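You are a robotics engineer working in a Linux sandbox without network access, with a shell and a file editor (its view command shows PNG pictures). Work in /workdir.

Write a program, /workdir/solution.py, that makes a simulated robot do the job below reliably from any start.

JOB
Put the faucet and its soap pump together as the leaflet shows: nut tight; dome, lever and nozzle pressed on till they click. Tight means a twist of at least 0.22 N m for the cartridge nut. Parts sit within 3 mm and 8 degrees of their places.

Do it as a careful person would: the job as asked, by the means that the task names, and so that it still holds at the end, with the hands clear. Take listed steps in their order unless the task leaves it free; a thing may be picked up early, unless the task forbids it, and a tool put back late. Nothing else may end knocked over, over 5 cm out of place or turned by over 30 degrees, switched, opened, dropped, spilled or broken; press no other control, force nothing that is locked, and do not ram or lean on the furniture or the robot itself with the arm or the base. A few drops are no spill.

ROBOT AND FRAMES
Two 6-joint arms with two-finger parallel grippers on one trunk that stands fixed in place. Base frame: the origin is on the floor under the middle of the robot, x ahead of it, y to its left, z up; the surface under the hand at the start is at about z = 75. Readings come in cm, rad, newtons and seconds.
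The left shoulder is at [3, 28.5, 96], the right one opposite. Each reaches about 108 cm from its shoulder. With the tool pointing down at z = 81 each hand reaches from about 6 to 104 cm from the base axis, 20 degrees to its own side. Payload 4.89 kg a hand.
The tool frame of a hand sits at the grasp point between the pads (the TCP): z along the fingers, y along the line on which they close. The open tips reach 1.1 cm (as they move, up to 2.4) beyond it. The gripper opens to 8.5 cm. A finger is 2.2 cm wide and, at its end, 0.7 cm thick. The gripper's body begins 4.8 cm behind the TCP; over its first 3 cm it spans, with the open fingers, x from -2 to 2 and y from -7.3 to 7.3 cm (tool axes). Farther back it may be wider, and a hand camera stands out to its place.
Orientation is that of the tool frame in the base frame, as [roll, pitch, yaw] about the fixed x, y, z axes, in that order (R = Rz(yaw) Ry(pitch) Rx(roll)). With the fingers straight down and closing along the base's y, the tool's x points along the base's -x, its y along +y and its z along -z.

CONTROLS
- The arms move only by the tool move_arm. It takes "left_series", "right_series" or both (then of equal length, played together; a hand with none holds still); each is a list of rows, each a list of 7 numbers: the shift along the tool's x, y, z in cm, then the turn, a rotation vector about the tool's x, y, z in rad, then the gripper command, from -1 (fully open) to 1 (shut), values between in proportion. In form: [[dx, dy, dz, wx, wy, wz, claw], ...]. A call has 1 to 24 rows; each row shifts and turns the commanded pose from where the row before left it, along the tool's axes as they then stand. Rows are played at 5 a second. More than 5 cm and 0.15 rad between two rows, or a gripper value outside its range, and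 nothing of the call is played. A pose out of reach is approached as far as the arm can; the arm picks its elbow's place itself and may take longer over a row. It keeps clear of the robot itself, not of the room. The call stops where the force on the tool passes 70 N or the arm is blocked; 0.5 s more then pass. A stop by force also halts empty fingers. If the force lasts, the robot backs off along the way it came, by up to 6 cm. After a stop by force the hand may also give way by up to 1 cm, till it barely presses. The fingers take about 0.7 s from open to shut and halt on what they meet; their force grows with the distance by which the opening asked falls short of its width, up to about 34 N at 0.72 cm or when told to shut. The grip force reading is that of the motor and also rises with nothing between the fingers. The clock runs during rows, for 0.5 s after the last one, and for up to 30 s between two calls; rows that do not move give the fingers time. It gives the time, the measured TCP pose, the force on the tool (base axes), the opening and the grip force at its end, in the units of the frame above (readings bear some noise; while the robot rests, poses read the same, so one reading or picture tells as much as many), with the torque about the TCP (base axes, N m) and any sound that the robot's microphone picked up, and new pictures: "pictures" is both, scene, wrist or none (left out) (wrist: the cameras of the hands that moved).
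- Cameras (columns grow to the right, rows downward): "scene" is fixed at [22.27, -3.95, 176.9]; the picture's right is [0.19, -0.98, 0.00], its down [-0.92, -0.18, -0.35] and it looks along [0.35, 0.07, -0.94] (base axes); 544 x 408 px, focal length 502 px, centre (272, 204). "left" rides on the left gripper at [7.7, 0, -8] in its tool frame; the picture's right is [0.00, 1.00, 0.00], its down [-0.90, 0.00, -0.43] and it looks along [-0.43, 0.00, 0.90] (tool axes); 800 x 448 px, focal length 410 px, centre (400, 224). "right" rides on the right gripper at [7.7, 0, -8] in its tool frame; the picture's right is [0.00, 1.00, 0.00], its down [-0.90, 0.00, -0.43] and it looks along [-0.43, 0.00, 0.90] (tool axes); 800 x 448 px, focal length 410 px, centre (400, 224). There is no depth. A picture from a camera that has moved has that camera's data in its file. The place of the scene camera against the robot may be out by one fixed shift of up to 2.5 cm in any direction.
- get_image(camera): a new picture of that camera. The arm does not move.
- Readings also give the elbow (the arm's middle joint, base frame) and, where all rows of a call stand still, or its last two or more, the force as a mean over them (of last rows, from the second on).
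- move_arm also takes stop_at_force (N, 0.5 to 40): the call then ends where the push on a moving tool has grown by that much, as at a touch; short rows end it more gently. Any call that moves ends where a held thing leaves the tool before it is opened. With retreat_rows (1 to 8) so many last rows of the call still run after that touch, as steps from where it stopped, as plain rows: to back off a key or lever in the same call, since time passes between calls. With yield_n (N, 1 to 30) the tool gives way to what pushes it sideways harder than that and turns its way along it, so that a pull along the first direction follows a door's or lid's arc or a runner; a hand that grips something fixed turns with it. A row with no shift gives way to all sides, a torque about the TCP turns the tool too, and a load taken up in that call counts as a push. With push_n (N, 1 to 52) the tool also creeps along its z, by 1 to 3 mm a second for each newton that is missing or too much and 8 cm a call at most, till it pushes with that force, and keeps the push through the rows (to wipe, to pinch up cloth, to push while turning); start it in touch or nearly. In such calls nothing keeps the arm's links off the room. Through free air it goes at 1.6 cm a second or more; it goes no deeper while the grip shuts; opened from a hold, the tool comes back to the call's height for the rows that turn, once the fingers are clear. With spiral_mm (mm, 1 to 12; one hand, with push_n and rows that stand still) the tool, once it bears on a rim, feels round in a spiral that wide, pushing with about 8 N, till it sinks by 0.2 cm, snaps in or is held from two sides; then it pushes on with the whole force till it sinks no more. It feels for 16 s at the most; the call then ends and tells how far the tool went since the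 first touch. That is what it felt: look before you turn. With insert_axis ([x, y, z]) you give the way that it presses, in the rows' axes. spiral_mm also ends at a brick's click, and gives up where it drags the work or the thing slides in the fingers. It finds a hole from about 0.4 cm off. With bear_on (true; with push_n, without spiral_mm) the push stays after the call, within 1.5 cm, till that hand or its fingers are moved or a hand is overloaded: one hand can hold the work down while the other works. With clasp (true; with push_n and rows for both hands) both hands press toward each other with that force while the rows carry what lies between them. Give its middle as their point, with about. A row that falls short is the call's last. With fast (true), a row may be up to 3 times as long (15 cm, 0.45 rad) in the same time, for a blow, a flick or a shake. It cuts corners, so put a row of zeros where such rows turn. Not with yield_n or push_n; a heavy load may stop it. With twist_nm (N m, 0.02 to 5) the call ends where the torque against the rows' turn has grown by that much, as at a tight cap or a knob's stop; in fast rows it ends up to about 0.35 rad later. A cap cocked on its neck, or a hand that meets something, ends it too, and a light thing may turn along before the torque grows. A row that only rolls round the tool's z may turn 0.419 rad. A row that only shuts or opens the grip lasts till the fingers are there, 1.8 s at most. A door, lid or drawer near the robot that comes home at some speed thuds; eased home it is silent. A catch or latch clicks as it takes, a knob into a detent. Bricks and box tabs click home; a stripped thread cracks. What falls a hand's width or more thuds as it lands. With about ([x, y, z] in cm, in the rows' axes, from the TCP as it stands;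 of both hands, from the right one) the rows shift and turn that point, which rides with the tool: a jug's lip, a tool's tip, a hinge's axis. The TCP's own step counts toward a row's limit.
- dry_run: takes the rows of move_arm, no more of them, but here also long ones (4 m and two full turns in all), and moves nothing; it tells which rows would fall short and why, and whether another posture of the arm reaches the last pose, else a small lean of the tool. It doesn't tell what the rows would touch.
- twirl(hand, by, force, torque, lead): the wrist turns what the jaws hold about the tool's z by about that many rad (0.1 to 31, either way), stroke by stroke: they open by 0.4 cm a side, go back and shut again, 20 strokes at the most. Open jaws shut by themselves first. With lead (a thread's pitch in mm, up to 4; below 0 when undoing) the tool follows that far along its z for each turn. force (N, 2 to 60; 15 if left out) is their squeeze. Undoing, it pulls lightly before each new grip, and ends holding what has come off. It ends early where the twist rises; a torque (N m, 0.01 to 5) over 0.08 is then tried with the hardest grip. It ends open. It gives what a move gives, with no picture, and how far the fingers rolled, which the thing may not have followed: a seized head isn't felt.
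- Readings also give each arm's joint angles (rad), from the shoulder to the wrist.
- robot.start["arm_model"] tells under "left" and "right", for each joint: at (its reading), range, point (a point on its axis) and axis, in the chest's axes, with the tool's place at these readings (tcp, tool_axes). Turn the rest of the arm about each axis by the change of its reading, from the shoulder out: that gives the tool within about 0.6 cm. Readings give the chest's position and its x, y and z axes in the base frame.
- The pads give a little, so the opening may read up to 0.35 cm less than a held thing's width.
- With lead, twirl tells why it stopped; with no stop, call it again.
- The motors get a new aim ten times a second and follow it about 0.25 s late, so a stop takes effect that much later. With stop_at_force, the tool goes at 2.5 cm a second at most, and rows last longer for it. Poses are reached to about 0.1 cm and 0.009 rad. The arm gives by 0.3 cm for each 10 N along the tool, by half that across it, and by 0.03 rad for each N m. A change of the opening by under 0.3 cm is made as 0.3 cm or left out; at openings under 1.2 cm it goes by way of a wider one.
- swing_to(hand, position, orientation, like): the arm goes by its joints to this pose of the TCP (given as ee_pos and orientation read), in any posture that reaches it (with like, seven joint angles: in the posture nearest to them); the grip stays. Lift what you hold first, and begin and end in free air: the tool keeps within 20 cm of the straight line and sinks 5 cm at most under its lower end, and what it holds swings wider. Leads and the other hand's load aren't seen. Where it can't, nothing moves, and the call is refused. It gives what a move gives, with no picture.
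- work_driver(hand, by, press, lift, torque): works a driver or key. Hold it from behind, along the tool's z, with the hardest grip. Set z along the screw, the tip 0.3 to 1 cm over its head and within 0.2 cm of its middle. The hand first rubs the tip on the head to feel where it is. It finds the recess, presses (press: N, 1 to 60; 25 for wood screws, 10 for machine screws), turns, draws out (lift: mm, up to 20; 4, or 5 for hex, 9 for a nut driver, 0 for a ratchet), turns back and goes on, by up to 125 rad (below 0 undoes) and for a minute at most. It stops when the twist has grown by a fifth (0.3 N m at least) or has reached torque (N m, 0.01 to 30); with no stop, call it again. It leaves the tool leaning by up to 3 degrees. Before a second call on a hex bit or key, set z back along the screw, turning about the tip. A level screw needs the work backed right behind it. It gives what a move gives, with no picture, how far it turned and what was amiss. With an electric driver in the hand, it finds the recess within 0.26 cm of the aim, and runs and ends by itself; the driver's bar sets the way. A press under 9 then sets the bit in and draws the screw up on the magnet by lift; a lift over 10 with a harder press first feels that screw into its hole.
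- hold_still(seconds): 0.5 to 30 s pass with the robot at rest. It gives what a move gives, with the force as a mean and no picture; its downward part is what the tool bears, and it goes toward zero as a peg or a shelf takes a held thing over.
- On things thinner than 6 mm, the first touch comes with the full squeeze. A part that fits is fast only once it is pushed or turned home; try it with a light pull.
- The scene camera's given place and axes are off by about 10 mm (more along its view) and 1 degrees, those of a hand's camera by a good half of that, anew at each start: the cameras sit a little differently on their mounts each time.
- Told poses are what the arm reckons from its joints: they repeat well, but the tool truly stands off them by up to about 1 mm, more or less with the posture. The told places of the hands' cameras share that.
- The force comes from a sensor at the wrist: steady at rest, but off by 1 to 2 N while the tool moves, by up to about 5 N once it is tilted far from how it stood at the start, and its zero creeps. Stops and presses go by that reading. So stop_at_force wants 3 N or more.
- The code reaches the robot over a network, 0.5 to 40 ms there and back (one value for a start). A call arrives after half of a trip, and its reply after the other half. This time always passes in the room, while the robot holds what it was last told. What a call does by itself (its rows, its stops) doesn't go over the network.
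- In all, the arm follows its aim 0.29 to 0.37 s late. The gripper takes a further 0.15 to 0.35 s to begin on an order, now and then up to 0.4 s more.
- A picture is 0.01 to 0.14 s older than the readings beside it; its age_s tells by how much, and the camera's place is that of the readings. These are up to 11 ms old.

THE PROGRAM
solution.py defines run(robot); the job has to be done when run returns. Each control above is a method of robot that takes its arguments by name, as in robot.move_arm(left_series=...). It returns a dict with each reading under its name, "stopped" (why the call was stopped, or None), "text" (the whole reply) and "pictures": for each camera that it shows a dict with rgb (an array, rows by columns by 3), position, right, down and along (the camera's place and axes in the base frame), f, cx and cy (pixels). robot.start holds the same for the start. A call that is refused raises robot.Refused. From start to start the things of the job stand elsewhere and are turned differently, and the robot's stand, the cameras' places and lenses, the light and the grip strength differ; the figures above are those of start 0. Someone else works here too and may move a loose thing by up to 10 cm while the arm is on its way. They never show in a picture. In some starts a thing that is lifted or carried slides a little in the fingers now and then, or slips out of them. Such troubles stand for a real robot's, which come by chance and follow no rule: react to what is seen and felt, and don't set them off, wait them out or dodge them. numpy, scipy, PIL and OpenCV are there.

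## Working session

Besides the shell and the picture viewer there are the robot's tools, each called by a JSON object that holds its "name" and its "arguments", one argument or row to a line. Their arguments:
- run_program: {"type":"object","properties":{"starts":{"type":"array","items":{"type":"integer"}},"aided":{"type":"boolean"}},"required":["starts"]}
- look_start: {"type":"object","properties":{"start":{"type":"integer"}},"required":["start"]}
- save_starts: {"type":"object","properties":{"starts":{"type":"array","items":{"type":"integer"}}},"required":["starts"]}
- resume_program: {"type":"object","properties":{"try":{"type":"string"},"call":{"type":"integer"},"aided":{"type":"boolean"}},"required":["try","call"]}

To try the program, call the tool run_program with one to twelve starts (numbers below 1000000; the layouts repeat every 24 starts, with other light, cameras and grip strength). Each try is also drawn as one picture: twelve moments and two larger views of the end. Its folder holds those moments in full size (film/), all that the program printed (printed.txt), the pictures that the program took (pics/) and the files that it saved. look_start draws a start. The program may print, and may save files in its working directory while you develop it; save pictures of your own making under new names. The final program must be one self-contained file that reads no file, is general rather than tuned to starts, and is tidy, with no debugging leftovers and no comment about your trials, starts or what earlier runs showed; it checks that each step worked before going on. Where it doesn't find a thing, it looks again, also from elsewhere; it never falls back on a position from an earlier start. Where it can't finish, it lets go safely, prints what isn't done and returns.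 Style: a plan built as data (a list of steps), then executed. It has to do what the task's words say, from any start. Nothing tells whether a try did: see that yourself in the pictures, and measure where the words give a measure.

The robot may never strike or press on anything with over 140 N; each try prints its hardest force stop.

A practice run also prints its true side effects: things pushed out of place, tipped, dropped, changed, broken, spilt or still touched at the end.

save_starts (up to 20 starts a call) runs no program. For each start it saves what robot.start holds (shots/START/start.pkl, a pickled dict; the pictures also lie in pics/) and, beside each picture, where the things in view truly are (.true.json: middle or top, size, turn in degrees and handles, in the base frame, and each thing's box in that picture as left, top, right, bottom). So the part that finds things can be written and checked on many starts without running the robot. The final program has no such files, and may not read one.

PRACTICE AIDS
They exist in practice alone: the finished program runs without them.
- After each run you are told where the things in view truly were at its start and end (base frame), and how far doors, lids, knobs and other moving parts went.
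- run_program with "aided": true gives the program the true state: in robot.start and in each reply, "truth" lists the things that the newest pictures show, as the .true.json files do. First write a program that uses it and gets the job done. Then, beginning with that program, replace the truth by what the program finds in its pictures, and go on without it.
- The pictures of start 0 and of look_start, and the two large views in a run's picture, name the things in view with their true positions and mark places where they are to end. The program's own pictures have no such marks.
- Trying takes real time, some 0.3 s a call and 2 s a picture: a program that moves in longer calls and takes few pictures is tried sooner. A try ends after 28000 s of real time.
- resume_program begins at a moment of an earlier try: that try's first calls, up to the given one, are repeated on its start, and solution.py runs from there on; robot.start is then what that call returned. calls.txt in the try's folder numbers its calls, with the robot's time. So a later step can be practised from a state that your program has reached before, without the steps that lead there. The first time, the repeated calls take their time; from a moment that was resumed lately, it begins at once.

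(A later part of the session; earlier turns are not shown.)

```bash
cd /workdir; cat dev/p5_*.py dev/p6_*.py
```

```text
# --------------------------------------------------------------------------------------- bench

SEEN = 0.36
FINE = (4, 3, 2, 1.5, 1, 1)
LOOSELY = (0.6, 0.6, 0.4, 0.15, 0.15, 0.2)


def level(pose, height):
    """The pose stood upright at a height."""
    return shift(*pose[:2, 3], height) @ turn(Z, heading(pose[:3, 0]))


def best_of(things):
    return max(things, key=lambda thing: thing.score, default=None)


def turned_to_key(thing, views, screens):
    """A cartridge turned about its axis to where the views show its white key."""
    face = np.array([(1.85, y, z) for y in (-0.15, 0.15) for z in np.linspace(1.1, 2.8, 5)])
    scores = {}
    for yaw in np.arange(72) * np.pi / 36:
        points = carry(thing.pose @ turn(Z, yaw), face)
        turned = Thing(thing.shape, thing.pose @ turn(Z, yaw))
        white = [view.tint_at(points[view.shows(points, (turned, *screens))], PLAIN) for view in views]
        scores[yaw] = (np.concatenate(white).sum() + 0.2 * 3) / (sum(map(len, white)) + 3)
    smooth = ndimage.gaussian_filter1d(list(scores.values()), 1.0, mode="wrap")
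    return Thing(thing.shape, thing.pose @ turn(Z, list(scores)[np.argmax(smooth)]))


class Bench:
    """What is known of the workplace."""

    def __init__(self, deck):
        self.deck = deck
        self.leaflet = None
        self.loose = {}         # thing: kind
        self.fitted = []
        self.outline = None
        self.clutter = cKDTree(np.zeros((1, 3)))

    @property
    def fixed(self):
        stand = [Thing(LEAFLET_STAND, self.leaflet.pose)] if self.leaflet else []
        return [self.deck, Thing(DECK_FEET, self.deck.pose), *stand, *self.fitted]

    def others(self, thing=None):
        return [other for other in (*self.fixed, *self.loose) if other is not thing]

    def around(self, thing):
        """The things that may hide this one."""
        return [other for other in self.others(thing)
                if norm((other.middle - thing.middle)[:2]) < other.shape.reach + thing.shape.reach + 6]

    def area(self, xs=(-36, 34), ys=(-42, 56)):
        corners = carry(self.deck.pose, [(x, y, 0) for x in xs for y in ys])
        return corners.min(0), corners.max(0)

    def find_leaflet(self, views):
        atlas = Atlas(views, *self.area((-36, -8), (-25, 25)), [self.deck], rim=23)
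        yaws = heading(self.deck.pose[:3, 0]) + np.arange(-0.3, 0.31, 0.02)
        found = best_of(fit(Thing(LEAFLET, foot.pose), views, [1, 3, 0.01, 0.001, 0.001, 0.05], (10, 8, 6, 4, 3, 2),
                            [self.deck]) for foot in atlas.search(LEAFLET_FOOT, [shift(z=TABLE)], yaws, 5))
        self.leaflet = found if found.score > 0.25 else None

    def refit(self, thing, kind, views, slack):
        """The thing fitted to the four nearest views that show it."""
        screens = self.around(thing)
        shares = {view: view.share_of(thing, screens) for view in views}
        near = sorted((view for view in views if shares[view] > 0.3),
                      key=lambda view: norm(view.eye - thing.middle) / shares[view])[:4]
        if not near:
            return Thing(thing.shape, thing.pose)
        if kind is cartridge:
            thing = turned_to_key(fit(thing, near, slack, FINE[:3], screens), views, screens)
        widths = FINE if min(norm(view.eye - thing.middle) for view in near) > 34 else (7, 6, 5, *FINE)
        return fit(thing, near, slack, widths, screens)

    def missing(self):
        kinds = list(LOOSE)
        for shape in (thing.shape for thing in (*self.loose, *self.fitted)):
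            kinds.remove(next(kind for kind in kinds if kind.shape is shape))
        return kinds

    def find_standing(self, kinds, views, low, high):
        """Searches the views for things of these kinds that lie as they were laid out."""
        atlas = Atlas(views, low, high, self.fixed)
        for kind in kinds:
            places = atlas.search(kind.shape, kind.rests, all_yaws(kind.shape) if kind.keyed else [0], 5, self.bears)
            found = best_of(self.refit(place, kind, views, kind.slack) for place in places)
            if found and found.score > SEEN and self.bears(found):
                self.loose[found] = kind

    def find_fallen(self, kind, views, low, high, leaning=False):
        """The likely poses of a part that may lie any way up, on the bench or on something else."""
        atlas = Atlas(views, low, high, self.fixed)
        heights = (TABLE, DECK_TOP) if leaning else (TABLE, TABLE + 1.2, DECK_TOP)
        rests = [kind.shape.lying(down, height) for down in ways_to_lie(kind, leaning) for height in heights]
        places = atlas.search(kind.shape, rests, all_yaws(kind.shape), 16, self.bears)
        return list(filter(self.bears, (self.refit(place, kind, views, LOOSELY) for place in places)))

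    def bears(self, thing):
        """Whether the thing could lie so: over the bench, on it or on something, and not inside anything."""
        skin, others = thing.skin, self.others()
        touches = skin[:, 2].min() < TABLE + 0.5 or gap(thin(skin, 150), others, 1) < 0.5
        return self.holds(thing.middle, -2) and touches and skin[:, 2].min() > TABLE - 0.6 and not overlaps(thing, others)

    def holds(self, point, margin):
        return cv2.pointPolygonTest(self.outline, tuple(map(float, point[:2])), True) > margin

    def of_kind(self, kind):
        return [thing for thing in self.loose if self.loose[thing] is kind]

    def update(self, old, new):
        if old in self.loose:
            self.loose[new] = self.loose.pop(old)
        else:
            self.fitted[self.fitted.index(old)] = new

    def forget(self, thing):
        self.loose.pop(thing, None)

    def forget_vanished(self, views):
        """Drops the loose things whose places the views show without them; returns whether there were any."""
        gone = []
        for thing, kind in self.loose.items():
            screens = self.around(thing)
            clear = [view for view in views if view.share_of(thing, screens) > 0.6]
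            if clear and fit(thing, clear, 0.3 * np.array(kind.slack), FINE[:3], screens).score < 0.2:
                gone.append(thing)
        for thing in gone:
            self.forget(thing)
        return bool(gone)

    def bareness(self, points, views, screens, tints=(BENCH, BLUE)):
        """For each point, the best sign that bare bench shows behind it; below 0 where no view reaches."""
        bare = np.full(len(points), -1.0)
        for view in views:
            seen = view.holds(view.project(points))
            pixels = np.rint(view.project(points[seen])).astype(int)
            seen[seen] = view.open_area(screens, TABLE)[pixels[:, 1], pixels[:, 0]] > 0
            sign = np.max([view.tint_at(points[seen], tint) for tint in tints], axis=0)
            bare[seen] = np.maximum(bare[seen], sign)
        return bare

    def ground(self):
        low, high = self.area()
        return np.mgrid[low[0]:high[0]:0.5, low[1]:high[1]:0.5, TABLE:TABLE + 0.1][..., 0].transpose(1, 2, 0)

    def find_outline(self, views):
        grid = self.ground()
        bare = self.bareness(grid.reshape(-1, 3), views, [], [BENCH]).reshape(grid.shape[:2]) > 0.8
        patches, _ = ndimage.label(ndimage.binary_opening(bare, iterations=2))
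        large = (patches > 0) & (np.bincount(patches.ravel())[patches] > 400)
        self.outline = cv2.convexHull(grid[large][:, :2].astype(np.float32))

    def find_clutter(self, views):
        """Carves out what stands on the bench besides the known things."""
        grid = self.ground().reshape(-1, 3)
        bare = self.bareness(grid, views, self.others())
        grid = grid[(bare >= 0) & (bare < 0.4)]
        inside = [self.holds(point, 1) for point in grid]
        known = cKDTree(np.vstack([thing.skin[:, :2] for thing in self.others()]))
        column = grid[inside & (known.query(grid[:, :2])[0] > 1.2)]
        layers = [np.zeros((1, 3))]
        while len(column) and column[0, 2] < TABLE + 12:
            column = column + 0.75 * Z
            column = column[self.bareness(column, views, []) < 0.4]
            layers.append(column)
        self.clutter = cKDTree(np.vstack(layers))


# ------------------------------------------------------------------------------------- planning

APPROACH = 7.0
SPINS = np.arange(-12, 12) * np.pi / 12
STEEPEST = 1.0          # how far the fingers may slant from the vertical


@dataclass(eq=False)
class Grasp:
    """One way to take a thing and to bring it to a goal."""
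    arm: Arm
    thing: Thing
    kind: Kind
    grip: Grip
    hold: np.ndarray        # the tool's pose in the thing's frame
    opening: float
    goals: Callable         # for a hold, the poses that would do as pairs of cost and pose, cheapest first
    cost: float
    goal: np.ndarray = None
    slide: np.ndarray = None


def cheapest(*options):
    return min(options, key=lambda option: option[0])


def crowding(clearance):
    return 3 * np.exp(min((0.2 - clearance) / 0.25, 6))


def hand_at(tool, opening):
    return carry(tool, hand_skin(round(opening, 1)))


def above_table(tool, opening):
    """The tool pose raised as far as it takes to keep the hand off the table."""
    return shift(z=max(0, TABLE + 0.12 - hand_at(tool, opening)[:, 2].min())) @ tool


def fits_around(shape, hold, grip, opening):
    """Whether the hand gets round the shape and its pads close on nothing but the grip."""
    skin = carry(inverse(hold), shape.skin)
    return (fingers(round(grip.width, 1)).distance(skin).min() > -0.12
            and fingers(round(opening, 1)).distance(skin).min() > 0.15
            and shape.distance(hand_at(hold, opening)).min() > 0.15)


def holds(thing, kind, fitting):
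    """The ways to put the pads on the thing, each with the cost of being awkward."""
    for rank, grip in enumerate(kind.grips[:1] if fitting else kind.grips):
        frame = thing.pose @ grip.frame
        spins = (0, np.pi) if grip.flat else SPINS + heading(frame[2]) * (norm(frame[2, :2]) > 0.3)
        for spin, pitch in itertools.product(spins, SPINS[abs(SPINS) < (kind.slant if fitting else 4)]):
            tool = frame @ turn(Z, spin) @ DOWN @ turn(Y, pitch) @ shift(z=grip.reach - tip_reach(grip.width))
            slant = lean(tool @ DOWN)
            if slant > STEEPEST:
                continue
            raised = above_table(tool, grip.width)
            rise, hold = raised[2, 3] - tool[2, 3], inverse(thing.pose) @ raised
            cost = 1.5 * slant + 6 * max(0, slant - 0.8) + 3 * rise + 0.5 * rank
            if fitting:
                cost += 4 * abs(pitch) + kind.keyed * 1.2 * (1 - hold[0, 0])
            for spare, narrow in ((1.4, 0), (0.7, 1.5)):
                if rise < min(grip.reach + 0.05, 0.7) and above_table(raised, grip.width + spare)[2, 3] < raised[2, 3] + 0.1:
                    yield cost + narrow, grip, hold, grip.width + spare


def attitude_to_set_down(kind, hold, opening):
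    """The cost and pose of the best way to let a part go on the table so that it ends as upright as may be."""
    shape, axis, hand = kind.shape, hold[:3, 2], hand_at(hold, opening)
    best = np.inf, None
    for rest in ways_to_lie(kind):
        if not kind.keyed:
            rest = carry(turn(Z, heading(axis)), rest)
        toward = rotvec(turn_onto(rest, axis))
        for tip in np.arange(0, min(norm(toward), 0.85) + 1e-6, 0.14):
            down, beyond = (carry(turn(toward / (norm(toward) + 1e-9), angle), rest) for angle in (tip, tip + 0.15))
            if tip and angle_between(shape.settled(beyond), rest) > 0.3:
                break
            slant, fall = angle_between(down, axis), max(0, (hand @ down).max() - (shape.skin @ down).max() + 0.1)
            if slant < STEEPEST and fall < 0.6:
                cost = 5 * angle_between(rest, -Z) + 3 * tip + 1.5 * slant + 6 * max(0, slant - 0.8) + 3 * fall
                best = cheapest(best, (cost, shape.lying(down, TABLE + fall)))
    return best


class Planner:
    def __init__(self, bench, arms):
        self.bench, self.arms = bench, arms

    def arm_clearance(self, arm, tool):
        """How far the arm's links stay from everything."""
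        points, radii = arm.links(tool)
        gaps = [points[:, 2] - TABLE, self.bench.clutter.query(points, distance_upper_bound=10)[0]]
        gaps += [thing.distance(points) for thing in self.bench.others()
                 if norm(points - thing.middle).min() < thing.shape.reach + 10]
        return (np.min(gaps, axis=0) - radii).min()

    def clutter_gap(self, points):
        low = points[points[:, 2] < TABLE + 14]
        return self.bench.clutter.query(low, distance_upper_bound=3.4)[0].min(initial=3.4) - 0.4

    def is_free(self, arm, tool):
        hand = hand_at(tool, arm.opening)
        return (arm.reaches(tool) and self.arm_clearance(arm, tool) > 2
                and min(gap(hand, self.bench.others()), self.clutter_gap(hand)) > 2)

    def hand_cost(self, tool, opening, others):
        """How crowded it is for the hand at the pose and on its way down to there."""
        poses = [shift(z=up) @ tool @ shift(z=-back) for back, up in ((0, 0), (2.5, 0), (5, 0), (APPROACH, 0), (APPROACH, 5))]
        points = np.vstack([hand_at(pose, opening) for pose in poses])
        return crowding(gap(points, others, 2)) + min(crowding(self.clutter_gap(points)), 8)

    def reach_cost(self, arm, tool):
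        poses = tool, tool @ shift(z=-APPROACH)
        if not all(map(arm.reaches, poses)):
            return np.inf
        roll = abs(arm.roll(tool))
        return (crowding(min(self.arm_clearance(arm, pose) for pose in poses) - 1.5)
                + 0.1 * roll + 2 * max(0, roll - 2.5) + 0.02 * norm(tool[:2, 3] - arm.base[:2]))

    def hidden_cost(self, thing, tool):
        """How much of the thing is hidden from the hand's camera on the way in."""
        skin, cost = thin(thing.skin, 30), 0.0
        for back, weight in ((APPROACH, 3), (0, 1.5)):
            eye = (tool @ shift(z=-back) @ CAMERA_MOUNT)[:3, 3]
            cost += weight * np.mean(np.any([other.hides(skin, eye) for other in self.bench.around(thing)], axis=0))
        return cost

    def place(self, arm, start, hold, opening, goals, bar=60):
        """The cost and pose of the best goal for a thing that is held so, by a tool that comes from start."""
        best, others = (bar, None), self.bench.others()
        for cost, goal in itertools.islice(goals(hold), 150):
            if cost + 1.5 >= best[0]:
                break
            tool = goal @ hold
            cost += self.reach_cost(arm, tool) + 0.2 * abs(arm.roll(tool) - arm.roll(start))
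            if cost < best[0]:
                best = cheapest(best, (cost + self.hand_cost(tool @ shift(z=-1.0), opening, others), goal))
        return best

    def exits(self, thing):
        """The sideways shifts after which the thing lifts clear, as (cost, shift, way), cheapest first."""
        others, skin = self.bench.others(thing), thing.skin
        snug = min(gap(skin, others, 1), 0.25)
        found = []
        for length, angle in [(0, 0), *itertools.product((0.7, 1.5, 2.5, 4, 6), SPINS[::2])]:
            if found and 0.4 * length > found[0][0] + 1:
                break
            slide = length * turn(Z, angle)[:3, 0]
            way = [slide * share + 0.3 * Z for share in (0.3, 0.6, 1) if length] + [slide + z * Z for z in range(1, 14)]
            clearance = gap(np.vstack([skin + offset for offset in way]), others, 2) + 0.25 - snug
            found = sorted([*found, (0.4 * length + crowding(clearance), slide, way)], key=lambda option: option[0])
        return found

    def way_out(self, grasp, exits):
        """The cost and the sideways shift of the best exit for hand and thing together."""
        others, hand = self.bench.others(grasp.thing), hand_at(grasp.thing.pose @ grasp.hold, grasp.grip.width)
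        best = np.inf, np.zeros(3)
        for cost, slide, way in exits:
            if cost >= best[0]:
                break
            cost += crowding(gap(np.vstack([hand + offset for offset in way[::2]]), others, 2) + 0.3)
            best = cheapest(best, (cost, slide))
        return best

    def choose(self, things, kind, goals, fitting=False, lifting=True):
        """The cheapest way to take one of the things and bring it to one of the goals, or None."""
        best, bar = None, 60
        exits = {thing: self.exits(thing) if lifting else [(0, np.zeros(3), [np.zeros(3)])] for thing in things}
        options = [(cost + exits[thing][0][0], *option, thing) for thing in things for cost, *option in holds(thing, kind, fitting)]
        for least, grip, hold, opening, thing in sorted(options, key=lambda option: option[0]):
            tool = thing.pose @ hold
            if least + 2.5 >= bar or not fits_around(thing.shape, hold, grip, opening):
                continue
            goal_cost = next(iter(goals(hold)), (np.inf,))[0] + 1.5
            reach = {arm: least + self.reach_cost(arm, tool) for arm in self.arms if least + goal_cost + 1 < bar}
            if min(reach.values(), default=np.inf) + goal_cost >= bar:
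                continue
            crowd = self.hand_cost(tool, opening, self.bench.others(thing)) + self.hidden_cost(thing, tool)
            for arm in self.arms:
                grasp = Grasp(arm, thing, kind, grip, hold, opening, goals, reach[arm] + crowd)
                cost, grasp.goal = self.place(arm, tool, hold, grip.width + 0.8, goals, bar - grasp.cost)
                if grasp.goal is not None:
                    extra, grasp.slide = self.way_out(grasp, exits[thing])
                    grasp.cost += cost + extra - exits[thing][0][0]
                    if grasp.cost < bar:
                        best, bar = grasp, grasp.cost
        return best

    def resting_places(self, thing, kind, keep_clear=()):
        """Goals on the bare bench, near the thing and with room for the hand all round."""
        bench = self.bench
        taken = cKDTree(np.vstack([other.skin[:, :2] for other in (*bench.others(thing), *keep_clear)]
                                  + [bench.clutter.data[:, :2]]))
        spots = np.array([spot[:2] for spot in bench.ground()[::6, ::6].reshape(-1, 3) if bench.holds(spot, 7)])
        rooms = taken.query(spots)[0]
        costs = 0.06 * norm(spots - thing.middle[:2]) + 0.5 * np.maximum(0, min(kind.shape.reach + 5, 11) - rooms)
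        ranked = [(costs[i], spots[i]) for i in np.argsort(costs) if rooms[i] > 4.5][:40]

        def goals(hold):
            cost, attitude = attitude_to_set_down(kind, hold, kind.grips[0].width)
            if attitude is None:
                return
            attitude = shift(*-carry(attitude, kind.shape.middle)[:2]) @ attitude
            for (extra, spot), yaw in itertools.product(ranked, SPINS[::2]):
                goal = shift(*spot) @ turn(Z, yaw) @ attitude
                skin = carry(goal, thin(kind.shape.skin, 40))
                if taken.query(skin[:, :2])[0].min() > 2.5 and all(bench.holds(point, 3) for point in skin[::5]):
                    yield cost + extra, goal
        return goals

    def terrain(self, margin):
        """A function that tells by how much some points have to rise to pass over everything."""
        def cells(points):
            return tuple(np.clip(np.rint(2 * points[:, :2] + (0, 200)).astype(int), 0, (279, 399)).T)

        tops = np.vstack([self.bench.clutter.data, *(thing.skin for thing in self.bench.others())])
        heights = np.full((280, 400), TABLE, np.float32)
        np.maximum.at(heights, cells(tops), tops[:, 2])
        heights = cv2.dilate(heights, cv2.getStructuringElement(cv2.MORPH_ELLIPSE, (2 * round(2 * margin) + 1,) * 2))
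        return lambda points: (heights[cells(points)] + margin - points[:, 2]).max()

    def route(self, arm, goal, step):
        """Waypoints to the goal that pass over everything; a part is carried as low as that allows."""
        lack = self.terrain(1.5 if arm.load else 3.0)
        body = hand_skin(round(max(arm.opening, (1 - arm.claw) * FULL_OPENING / 2), 1))
        poses = [arm.pose, *arm.way(goal, step=step)]
        heights = np.array([pose[2, 3] for pose in poses])
        if arm.load:
            body = np.vstack([body, arm.load.skin])
            heights[1:-1] = heights.min()

        def at(pose, height):
            return arm.reined(shift(z=height - pose[2, 3]) @ pose)

        def passing_height(pose, height):
            while height < 128:
                short = lack(carry(at(pose, height), body))
                if short < 0.05 and self.arm_clearance(arm, at(pose, height)) > 1:
                    return height
                height += short if short >= 0.05 else 1.0
            raise Trouble(f"there is no clear way for the {arm.name} arm")

        for spread in (3, 1):
            heights = ndimage.maximum_filter1d(list(map(passing_height, poses, heights)), spread)
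            heights = np.minimum(np.maximum.accumulate(heights), np.maximum.accumulate(heights[::-1])[::-1])
        return [*map(at, poses, heights), goal]
```

```bash
cd /workdir; cat dev/p7_*.py dev/p8_*.py dev/rec.py
```

```text
# --------------------------------------------------------------------------------------- skills

class Fitter:
    def __init__(self, robot):
        self.robot = robot
        self.arms = [Arm(robot, "right"), Arm(robot, "left")]
        self.bench = self.planner = None
        self.views = []
        self.grasp = self.spot = None

    # ---- looking around

    def park(self, arm):
        home = camera_above((50, arm.side * 42, TABLE), 46, arm.side * np.pi / 2)
        if norm(arm.pose[:3, 3] - home[:3, 3]) < 1:
            return
        if self.bench and self.bench.leaflet:
            arm.follow(*self.planner.route(arm, home))
        else:
            arm.follow(shift(z=max(0, 106 - arm.pose[2, 3])) @ arm.pose, home)

    def move(self, arm, goal):
        self.park(self.partner(arm))
        arm.follow(*self.planner.route(arm, goal), step=2.5 if arm.load else 4.0)

    @staticmethod
    def overview(arm, spot):
        """A look straight down from high above the spot, or from as near to it as the arm reaches."""
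        return arm.reined(camera_above((*spot[:2], TABLE), 43, arm.side * np.pi / 2))

    def find_deck(self):
        right, left = self.arms
        for arm, spot in ((right, (66, -3)), (right, (60, -28)), (left, (60, 25)), (right, (82, -3)), (right, (45, -3))):
            self.park(left if arm is right else right)
            arm.follow(shift(z=max(0, 106 - arm.pose[2, 3])) @ arm.pose, self.overview(arm, spot))
            view = arm.look()
            atlas = Atlas([view], np.subtract(spot, (28, 22)), np.add(spot, (28, 22)))
            deck = best_of(fit(place, [view], [1, 1, 1, 0.02, 0.02, 0.1], (6, 5, *FINE[:4]))
                           for place in atlas.search(DECK, [shift(z=DECK_TOP)], all_yaws(DECK), 3))
            if deck.score > 0.52:
                self.bench = Bench(Thing(DECK, level(deck.pose, DECK_TOP)))
                self.planner = Planner(self.bench, self.arms)
                self.views.append(view)
                return
        raise Trouble("the deck was not found")

    def calibrate(self, arm, widths):
        deck = self.bench.deck
        views = [view for view in self.views if view.camera is arm.camera and view.holds(view.project(deck.middle), 60)]
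        deck = fit(deck, views, [1, 1, 0.03, 0.002, 0.002, 0.1], widths, camera=arm.camera)
        if deck.score < 0.5:
            raise Trouble(f"the {arm.name} camera could not be calibrated")
        self.bench.deck = Thing(DECK, level(deck.pose, DECK_TOP))

    def sweep(self, arm):
        """Looks down on this arm's half of the bench."""
        spots = sorted((carry(self.bench.deck.pose, (x, y, 0)) for x in (-12, 12) for y in (-22, -2, 18, 38)),
                       key=lambda spot: -arm.side * round(spot[1], -1))[:4]
        for spot in reversed(spots):
            arm.follow(self.overview(arm, spot))
            self.views.append(arm.look())

    def look_aslant(self, arm):
        """Looks at the deck from three sides."""
        middle = carry(self.bench.deck.pose, (0, 4, 0))
        for side in (-1.1, 0, 1.1):
            poses = (camera_above(middle, 33 / np.cos(slant), heading(middle - arm.base) + side * share, slant)
                     for share, slant in ((1, 0.445), (0.8, 0.55), (0.6, 0.65), (0.4, 0.75)))
            pose = next((pose for pose in poses if arm.posture(pose)), None)
            if pose is not None:
                arm.follow(pose)
                self.views.append(arm.look())

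    def survey(self):
        self.find_deck()
        for arm, other in (self.arms, self.arms[::-1]):
            self.park(other)
            self.look_aslant(arm)
            self.sweep(arm)
            self.calibrate(arm, (14, 12, 10, 8, 6, 5, *FINE))
        self.bench.find_leaflet(self.views)
        self.bench.find_outline(self.views)
        for arm in self.arms[::-1]:
            over = carry(self.bench.deck.pose, (0, 0, 14))
            for side in (-0.8, 0.8):
                self.move(arm, arm.reined(shift(*over) @ turn(Z, heading(over - arm.base) + side) @ DOWN))
                self.views.append(arm.look())
            self.calibrate(arm, (6, 5, *FINE))
        self.bench.find_loose(self.views, *self.bench.area())
        self.bench.find_clutter(self.views)

    def look_around(self, spot):
        """Takes stock again of what lies near the spot."""
        arm = self.arms[int(spot[1] > 0)]
        views = []
        for offset in (-9 * X, 9 * X):
            self.move(arm, self.overview(arm, spot + offset))
            views.append(arm.look())
        self.bench.forget_vanished(views)
        self.bench.find_loose(views, spot - 20, spot + 20)
        self.views = views

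    def look_everywhere(self):
        self.views = []
        for arm in self.arms:
            self.move(arm, self.overview(arm, (55, arm.side * 30)))
            self.sweep(arm)
            self.look_aslant(arm)
        self.bench.forget_vanished(self.views)
        self.bench.find_loose(self.views, *self.bench.area())

    def locate(self, kind):
        """The loose parts of a kind; looks for them again if none is known."""
        if not self.bench.of_kind(kind):
            self.look_everywhere()
        if not self.bench.of_kind(kind):
            raise Trouble(f"the {kind.name} was not found")
        return self.bench.of_kind(kind)

    # ---- taking a part

    def fetch(self, things, kind, goals):
        """Takes one of the things and lifts it clear."""
        bench = self.bench
        grasp = self.planner.choose(things, kind, goals)
        if grasp is None:
            raise Trouble(f"there is no way to take the {kind.name}")
        arm, known = grasp.arm, grasp.thing
        self.spot = known.middle
        self.park(self.partner(arm))
        if arm.opening < grasp.opening - 3:
            arm.set_opening(grasp.opening)
        arm.claw = claw_for(grasp.opening)
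        self.move(arm, known.pose @ grasp.hold @ shift(z=-APPROACH))
        view = arm.look()
        thing = fit(known, [view], kind.slack, (8, 6, 5, *FINE), bench.around(known))
        if kind is cartridge:
            thing = self.find_key(thing, view, bench.around(known))
        del bench.loose[known]
        if thing.score < SEEN:
            raise Trouble(f"the {kind.name} is not where it was")
        changed = bench.forget_vanished([view])
        bench.loose[thing] = kind
        if changed:
            raise Trouble(f"something near the {kind.name} has been moved")
        if not kind.keyed:
            grasp.hold = turn(Z, heading((inverse(thing.pose) @ known.pose)[:3, 0])) @ grasp.hold
        elif pose_gap(known.pose, thing.pose) > 1.5:
            return self.fetch([thing], kind, goals)
        tool = thing.pose @ grasp.hold
        arm.follow(tool @ shift(z=0.5 - APPROACH))
        if arm.feel(tool @ shift(z=-1.5)) or arm.feel(tool) > 0.35:
            raise Trouble(f"the fingers met something on their way to the {kind.name}")
        seen = fit(thing, [arm.look()], kind.slack, (12, 10, 8, 6, 5, *FINE), bench.around(thing))
        if seen.score < 0.25 or norm((seen.middle - thing.middle)[:2]) > 0.45:
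            del bench.loose[thing]
            raise Trouble(f"the {kind.name} is no longer between the fingers")
        arm.set_opening(0)
        if abs(arm.opening - grasp.grip.width) > 0.5:
            raise Trouble(f"the fingers missed the {kind.name}")
        del bench.loose[thing]
        arm.load, arm.load_width = Thing(thing.shape, inverse(arm.pose) @ thing.pose), arm.opening
        self.grasp = grasp
        arm.follow(*(shift(*offset) @ arm.pose for offset in (0.3 * Z, grasp.slide + 0.3 * Z, grasp.slide + 3 * Z)), step=1.0)
        return grasp

    @staticmethod
    def find_key(thing, view, screens, **options):
        turned = turned_to_key(thing, [view], screens)
        slack = [0.1, 0.1, 0.05, 0.01, 0.01, 0.1]
        return best_of([thing, fit(turned, [view], slack, (6, *FINE), screens, **options)])

    # ---- putting a part in its place

    def measure_load(self, arm, view):
        """The held part as the view shows it; it may have slid between the pads."""
        held = None
        for x, z in ((0, 0), (0, 0.6), (0.6, 0), (-0.6, 0), (0, 1.2), (0.6, 0.6), (-0.6, 0.6)):
            guess = Thing(arm.load.shape, view.tool @ shift(x, 0, z) @ arm.load.pose)
            held = best_of([fit(guess, [view], [0.3, 0.15, 0.3, 0.02, 0.08, 0.08], (12, 10, 8, 6, 5, *FINE), axes=view.tool),
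                            *[held] * bool(held)])
            if held.score > 0.5:
                break
        if held.score < 0.25:
            raise Trouble("the held part could not be made out")
        arm.load = Thing(held.shape, inverse(view.tool) @ held.pose)
        return held

    def line_up(self, grasp, height):
        """Brings the held part to a height above its goal; returns the tool's pose for the part at the goal."""
        arm, bench = grasp.arm, self.bench
        self.spot = grasp.goal[:3, 3]
        self.move(arm, shift(z=height) @ grasp.goal @ inverse(arm.load.pose))
        for _ in range(3):
            view = arm.look()
            held = self.measure_load(arm, view)
            deck = fit(bench.deck, [view], [0.2, 0.2, 0.05, 0.002, 0.002, 0.005], (5, *FINE), [held, *bench.fitted])
            drift = deck.pose @ inverse(bench.deck.pose) if deck.score > 0.45 else np.eye(4)
            seated = drift @ grasp.goal @ inverse(arm.load.pose)
            close = arm.is_at(shift(z=height) @ seated, 0.5)
            arm.follow(shift(z=height) @ seated)
            if close:
                break
        return seated

    def lower(self, grasp, step, rest):
        """Lowers the held part into its fit till it bears, at most rest above its seat; returns whether it does."""
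        arm = grasp.arm
        mouth, hover = (height - step.seat[2, 3] for height in (step.mouth, step.clear + 0.9))
        for _ in range(2):
            seated = self.line_up(grasp, hover)
            if not arm.feel(shift(z=mouth + 0.35) @ seated):
                arm.feel(shift(z=step.depth) @ seated)
            if arm.pose[2, 3] - seated[2, 3] > rest:
                arm.press(9, spiral=3)
                if arm.pose[2, 3] - seated[2, 3] < mouth - 0.3 and arm.pose[2, 3] - seated[2, 3] > rest:
                    arm.feel(shift(z=seated[2, 3] + step.depth - arm.pose[2, 3]) @ arm.pose)
            if arm.pose[2, 3] - seated[2, 3] <= rest:
                return seated
            arm.follow(shift(z=seated[2, 3] + hover - arm.pose[2, 3]) @ arm.pose, step=1.0)
        raise Trouble(f"the {step.kind.name} does not go into its place")

    def let_go(self, grasp, rise):
        """Opens the hand, draws it back and returns the part as it is then seen."""
        arm = grasp.arm
        guess = Thing(arm.load.shape, grasp.goal)
        arm.load = None
        arm.set_opening(grasp.grip.width + 0.9)
        back = shift(z=rise) if lean(arm.pose @ DOWN) < 0.35 else shift(*-APPROACH * arm.pose[:3, 2])
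        arm.follow(back @ arm.pose, step=1.6)
        return self.inspect(arm, guess)

    def inspect(self, arm, guess):
        view = arm.look()
        screens = [thing for thing in self.bench.around(guess) if thing is not guess]
        seated, raised = (fit(Thing(guess.shape, shift(z=z) @ guess.pose), [view], [0.2, 0.2, 0.3, 0.04, 0.04, 0.1],
                              (8, 6, *FINE), screens) for z in (0, 0.6))
        return raised if raised.score > seated.score + 0.1 else seated

    def goals(self, step):
        seat = self.bench.deck.pose @ step.seat
        if not step.kind.keyed:
            return [(0.0, seat @ turn(Z, spin)) for spin in SPINS[::2]]
        if step.kind is spout:
            return [(0.0, seat)] + [(3 + abs(spin), seat @ turn(Z, spin)) for spin in (0.4, -0.4, 0.8, -0.8, 1.2, -1.2)]
        return [(0.0, seat)]

    def misfit(self, thing, step):
        """What is wrong with how the thing sits, if anything."""
        error = inverse(self.bench.deck.pose @ step.seat) @ thing.pose
        if thing.score < 0.3:
            return "is not seen in its place"
        if norm(error[:2, 3]) > 0.35 or abs(error[2, 3]) > 0.35 or lean(error) > 0.09:
            return "does not sit right"
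        if step.kind.keyed and step.kind is not spout and abs(heading(error[:3, 0])) > 0.11:
            return "does not point to the front"
        return None

    def accept(self, thing, step):
        fault = self.misfit(thing, step)
        if fault:
            if thing.score > SEEN:
                self.bench.loose[thing] = step.kind
            raise Trouble(f"the {step.kind.name} {fault}")
        self.bench.fitted.append(thing)

    def take_for(self, step):
        return self.fetch(self.locate(step.kind), step.kind, self.goals(step))

    def slide_in(self, step):
        grasp = self.take_for(step)
        self.lower(grasp, step, step.rest)
        self.accept(self.let_go(grasp, max(step.clear - step.seat[2, 3], 3) + 4), step)

    def snap_on(self, step):
        grasp = self.take_for(step)
        self.lower(grasp, step, step.rest)
        heard = str(grasp.arm.reply.get("heard", ""))
        for force in (24, 36):
            if "snap" not in heard:
                heard = grasp.arm.press(force)
        self.accept(self.let_go(grasp, APPROACH), step)

    def screw_on(self, step):
        grasp = self.take_for(step)
        arm = grasp.arm
        self.lower(grasp, step, step.rest)
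        thing = self.let_go(grasp, APPROACH)
        over = level(thing.pose, thing.pose[2, 3])
        over[:2, 3] = grasp.goal[:2, 3]
        tool = over @ shift(z=0.35 + tip_reach(4.8)) @ turn(Z, heading(-(inverse(over) @ arm.pose)[:3, 0])) @ DOWN
        arm.follow(shift(z=2.5) @ tool)
        arm.feel(tool)
        for _ in range(4):
            arm.note(self.robot.twirl(hand=arm.name, by=25.0, torque=0.33, lead=2.0, force=25))
            if arm.reply["stopped"]:
                break
        arm.claw = claw_for(arm.opening)
        arm.follow(shift(z=APPROACH) @ arm.pose, step=1.6)
        self.accept(self.inspect(arm, Thing(NUT, grasp.goal)), step)

    def set_aside(self, thing, kind, keep_clear):
        grasp = self.fetch([thing], kind, self.planner.free_spots(thing, kind, keep_clear))
        self.set_down(grasp, kind)

    def set_down(self, grasp, kind):
        seated = self.line_up(grasp, 2.5)
        grasp.arm.feel(shift(z=-0.3) @ seated, force=3.5)
        thing = self.let_go(grasp, APPROACH)
        if thing.score < SEEN:
            raise Trouble(f"the {kind.name} is not where it was put down")
        self.bench.loose[thing] = kind

    def make_room(self, step):
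        """Moves away the parts that the fitted spout would bar."""
        bench = self.bench
        barrier = Thing(SPOUT, bench.deck.pose @ step.seat)
        for later in PLAN[PLAN.index(step) + 2:]:
            for thing in bench.of_kind(later.kind):
                if cKDTree(barrier.skin[:, :2]).query(thing.pose[:2, 3])[0] > 11:
                    continue
                then = copy.copy(bench)
                then.loose = {other: kind for other, kind in bench.loose.items() if kind is not spout}
                then.fitted = [*bench.fitted, barrier]
                grasp = Planner(then, self.arms).choose([thing], later.kind, self.goals(later))
                if grasp and grasp.cost < 8:
                    continue
                now = self.planner.choose([thing], later.kind, self.planner.free_spots(thing, later.kind, [barrier]))
                if not now or now.cost > 12:
                    then.fitted = bench.fitted
                    now = Planner(then, self.arms).choose([thing], later.kind, self.planner.free_spots(thing, later.kind, [barrier]))
                    if not now or (grasp and now.cost > grasp.cost - 3):
                        continue
                    self.set_aside(self.locate(spout)[0], spout, [barrier, thing])
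                elif grasp and now.cost > grasp.cost - 1:
                    continue
                self.set_aside(thing, later.kind, [barrier])

    # ---- running the plan

    def partner(self, arm):
        return self.arms[arm is self.arms[0]]

    def recover(self):
        """Puts down what is held, draws back and looks afresh at where the work was."""
        for arm in self.arms:
            if arm.load:
                kind = next(kind for kind in LOOSE if kind.shape is arm.load.shape)
                arm.follow(shift(z=3) @ arm.pose, step=1.0)
                held = Thing(kind.shape, arm.pose @ arm.load.pose)
                goals = self.planner.free_spots(held, kind, [])
                self.grasp.goal = self.planner.place(arm, inverse(arm.load.pose), arm.opening + 0.8, goals)[1]
                if self.grasp.goal is None:
                    raise Trouble(f"there is no place to put the {kind.name} down")
                self.set_down(self.grasp, kind)
            elif arm.pose[2, 3] < 104:
                if arm.claw > 0.9 and arm.opening > 0.5:
                    arm.set_opening(arm.opening + 0.9)
                arm.follow(arm.pose @ shift(z=-5), step=1.6)
        self.look_around(self.spot)

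    def carry_out(self, step):
        for attempts_left in reversed(range(3)):
            try:
                return step.action(self, step)
            except Trouble:
                if not attempts_left:
                    raise
                self.recover()


# ----------------------------------------------------------------------------------------- plan

@dataclass(frozen=True, eq=False)
class Step:
    title: str
    action: Callable
    kind: Kind
    seat: np.ndarray        # where the part ends, in the deck's frame
    mouth: float = 0.0      # its height over the deck where its close fit begins
    clear: float = 0.0      # its height over the deck where it passes over all that is in place
    rest: float = 0.25      # how far above its seat it may come to bear
    depth: float = -0.3     # how far above its seat the hand stops if it does not bear


PLAN = [
    Step("lower bearing ring over the body", Fitter.slide_in, ring, shift(z=0.8), 8.2, 8.2, rest=3.0, depth=0.95),
    Step("room for the spout", Fitter.make_room, spout, shift(z=1.62)),
    Step("spout over the body", Fitter.slide_in, spout, shift(z=1.62), 8.2, 8.2),
    Step("upper bearing ring over the body", Fitter.slide_in, ring, shift(z=6.3), 8.2, 8.2),
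    Step("cartridge into the body, key in the slot", Fitter.slide_in, cartridge, shift(z=4.9), 8.2, 8.2),
    Step("cartridge nut screwed tight", Fitter.screw_on, nut, shift(z=7.05), 8.4, 11.4, rest=0.85),
    Step("dome pressed on", Fitter.snap_on, dome, shift(z=7.05), 8.85, 11.4, rest=0.7),
    Step("lever pressed on", Fitter.snap_on, lever, shift(z=10.03), 11.4, 11.4, rest=0.7),
    Step("soap pump into its flange", Fitter.slide_in, pump, shift(0, PUMP_SEAT, -1.8), 1.2, 1.2),
    Step("nozzle pressed on", Fitter.snap_on, nozzle, shift(0, PUMP_SEAT, 2.65), 4.05, 4.05, rest=0.7),
]


def run(robot):
    fitter = Fitter(robot)
    fitter.survey()
    for step in PLAN:
        fitter.carry_out(step)
    for arm in fitter.arms:
        fitter.park(arm)


# ---- development wrapper: records every call and every fit
import pickle as _pickle, time as _time, traceback as _tb
_LOG=[]; _FITS=[]; _OUT=open('dev.txt','w')
def _say(*a):
    print(f'[{len(_LOG)-1}]',*a,file=_OUT); _OUT.flush()
np.set_printoptions(precision=2,suppress=True,linewidth=200)
class _Rec:
    def __init__(s,robot): s._r=robot; s.start=robot.start; s.Refused=robot.Refused; _LOG.append(('start',{},s._pack(robot.start)))
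    def _pack(s,rep):
        rep=dict(rep); rep['pictures']={k:{**p,'rgb':cv2.imencode('.png',p['rgb'])[1]} for k,p in (rep.get('pictures') or {}).items()}; return rep
    def __getattr__(s,name):
        def call(**k):
            rep=getattr(s._r,name)(**k); _LOG.append((name,k,s._pack(rep)))
            h=k.get('hand') or ('left' if 'left_series' in k else 'right')
            opts={a:b for a,b in k.items() if 'series' not in a and a!='pictures'}
            extra=[l for l in rep['text'].split('\n') if not l.startswith(('left_','right_','chest','time_s','left joints','right joints','truth'))]
            rows=k.get(h+'_series',[])
            if name!='get_image' and (opts or extra or (len(rows)==1)):
                _say(name,h[0],len(rows),opts,'pos',rep[h+'_ee_pos'],'F',rep[h+'_force'],'w',rep[h+'_grip_width'],rep[h+'_finger_force'],' / '.join(extra).replace("the force on the tool changed by as much as was asked; the commanded pose now lies on the row's line, as far along as the tool got",'touch'))
            return rep
        return call
_SHAPES={id(v):k for k,v in list(globals().items()) if isinstance(v,Shape)}
_vinit=View.__init__
def _vnew(s,pic,*a,**k): _vinit(s,pic,*a,**k); s.call=len(_LOG)-1
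View.__init__=_vnew
_fit=fit
def fit(thing,views,slack,widths,screens=(),axes=None,camera=None):
    out=_fit(thing,views,slack,widths,screens,axes,camera)
    if len(views)==1 and _LOG and views[0].call==len(_LOG)-1 and _STATE.get('busy'):
        n=_SHAPES.get(id(thing.shape)); d=to_twist(inverse(thing.pose)@out.pose)
        _say('  fit',n,round(out.score,2),'moved',d[:3],np.degrees(d[3:]).round(1),'in deck',to_twist(inverse(_STATE['fitter'].bench.deck.pose)@out.pose)[:3])
        _FITS.append(dict(call=views[0].call,shape=n,pose=out.pose,score=out.score,corr=views[0].camera.correction,screens=[(_SHAPES.get(id(t.shape)),t.pose) for t in screens]))
    return out
_STATE={}
_choose=Planner.choose
def _c(s,things,kind,goals,*a,**k):
    t=_time.process_time(); g=_choose(s,things,kind,goals,*a,**k); _STATE['busy']=True
    if g: _say('CHOOSE',kind.name,g.arm.name,'cost',round(g.cost,1),'at',g.thing.pose[:3,3],'open',round(g.opening-g.grip.width,1),'tilt',np.degrees(np.arccos(-g.hold[2,2])).round(),'spin',np.degrees(heading(g.hold[:3,0])).round(),'slide',g.slide[:2],'cpu',round(_time.process_time()-t,1))
    return g
Planner.choose=_c
_finit=Fitter.__init__
def _fi(s,*a): _finit(s,*a); _STATE['fitter']=s
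Fitter.__init__=_fi
_tinit=Trouble.__init__
def _ti(s,*a): _tinit(s,*a); _say('TROUBLE',*a)
Trouble.__init__=_ti
_run=run
def run(robot):
    rec=_Rec(robot)
    try: _run(rec)
    except Exception: _say(_tb.format_exc()); print(_tb.format_exc().strip().split("\n")[-1][:150])
    finally:
        _pickle.dump(_LOG,open('log.pkl','wb')); _pickle.dump(_FITS,open('fits.pkl','wb'))
```

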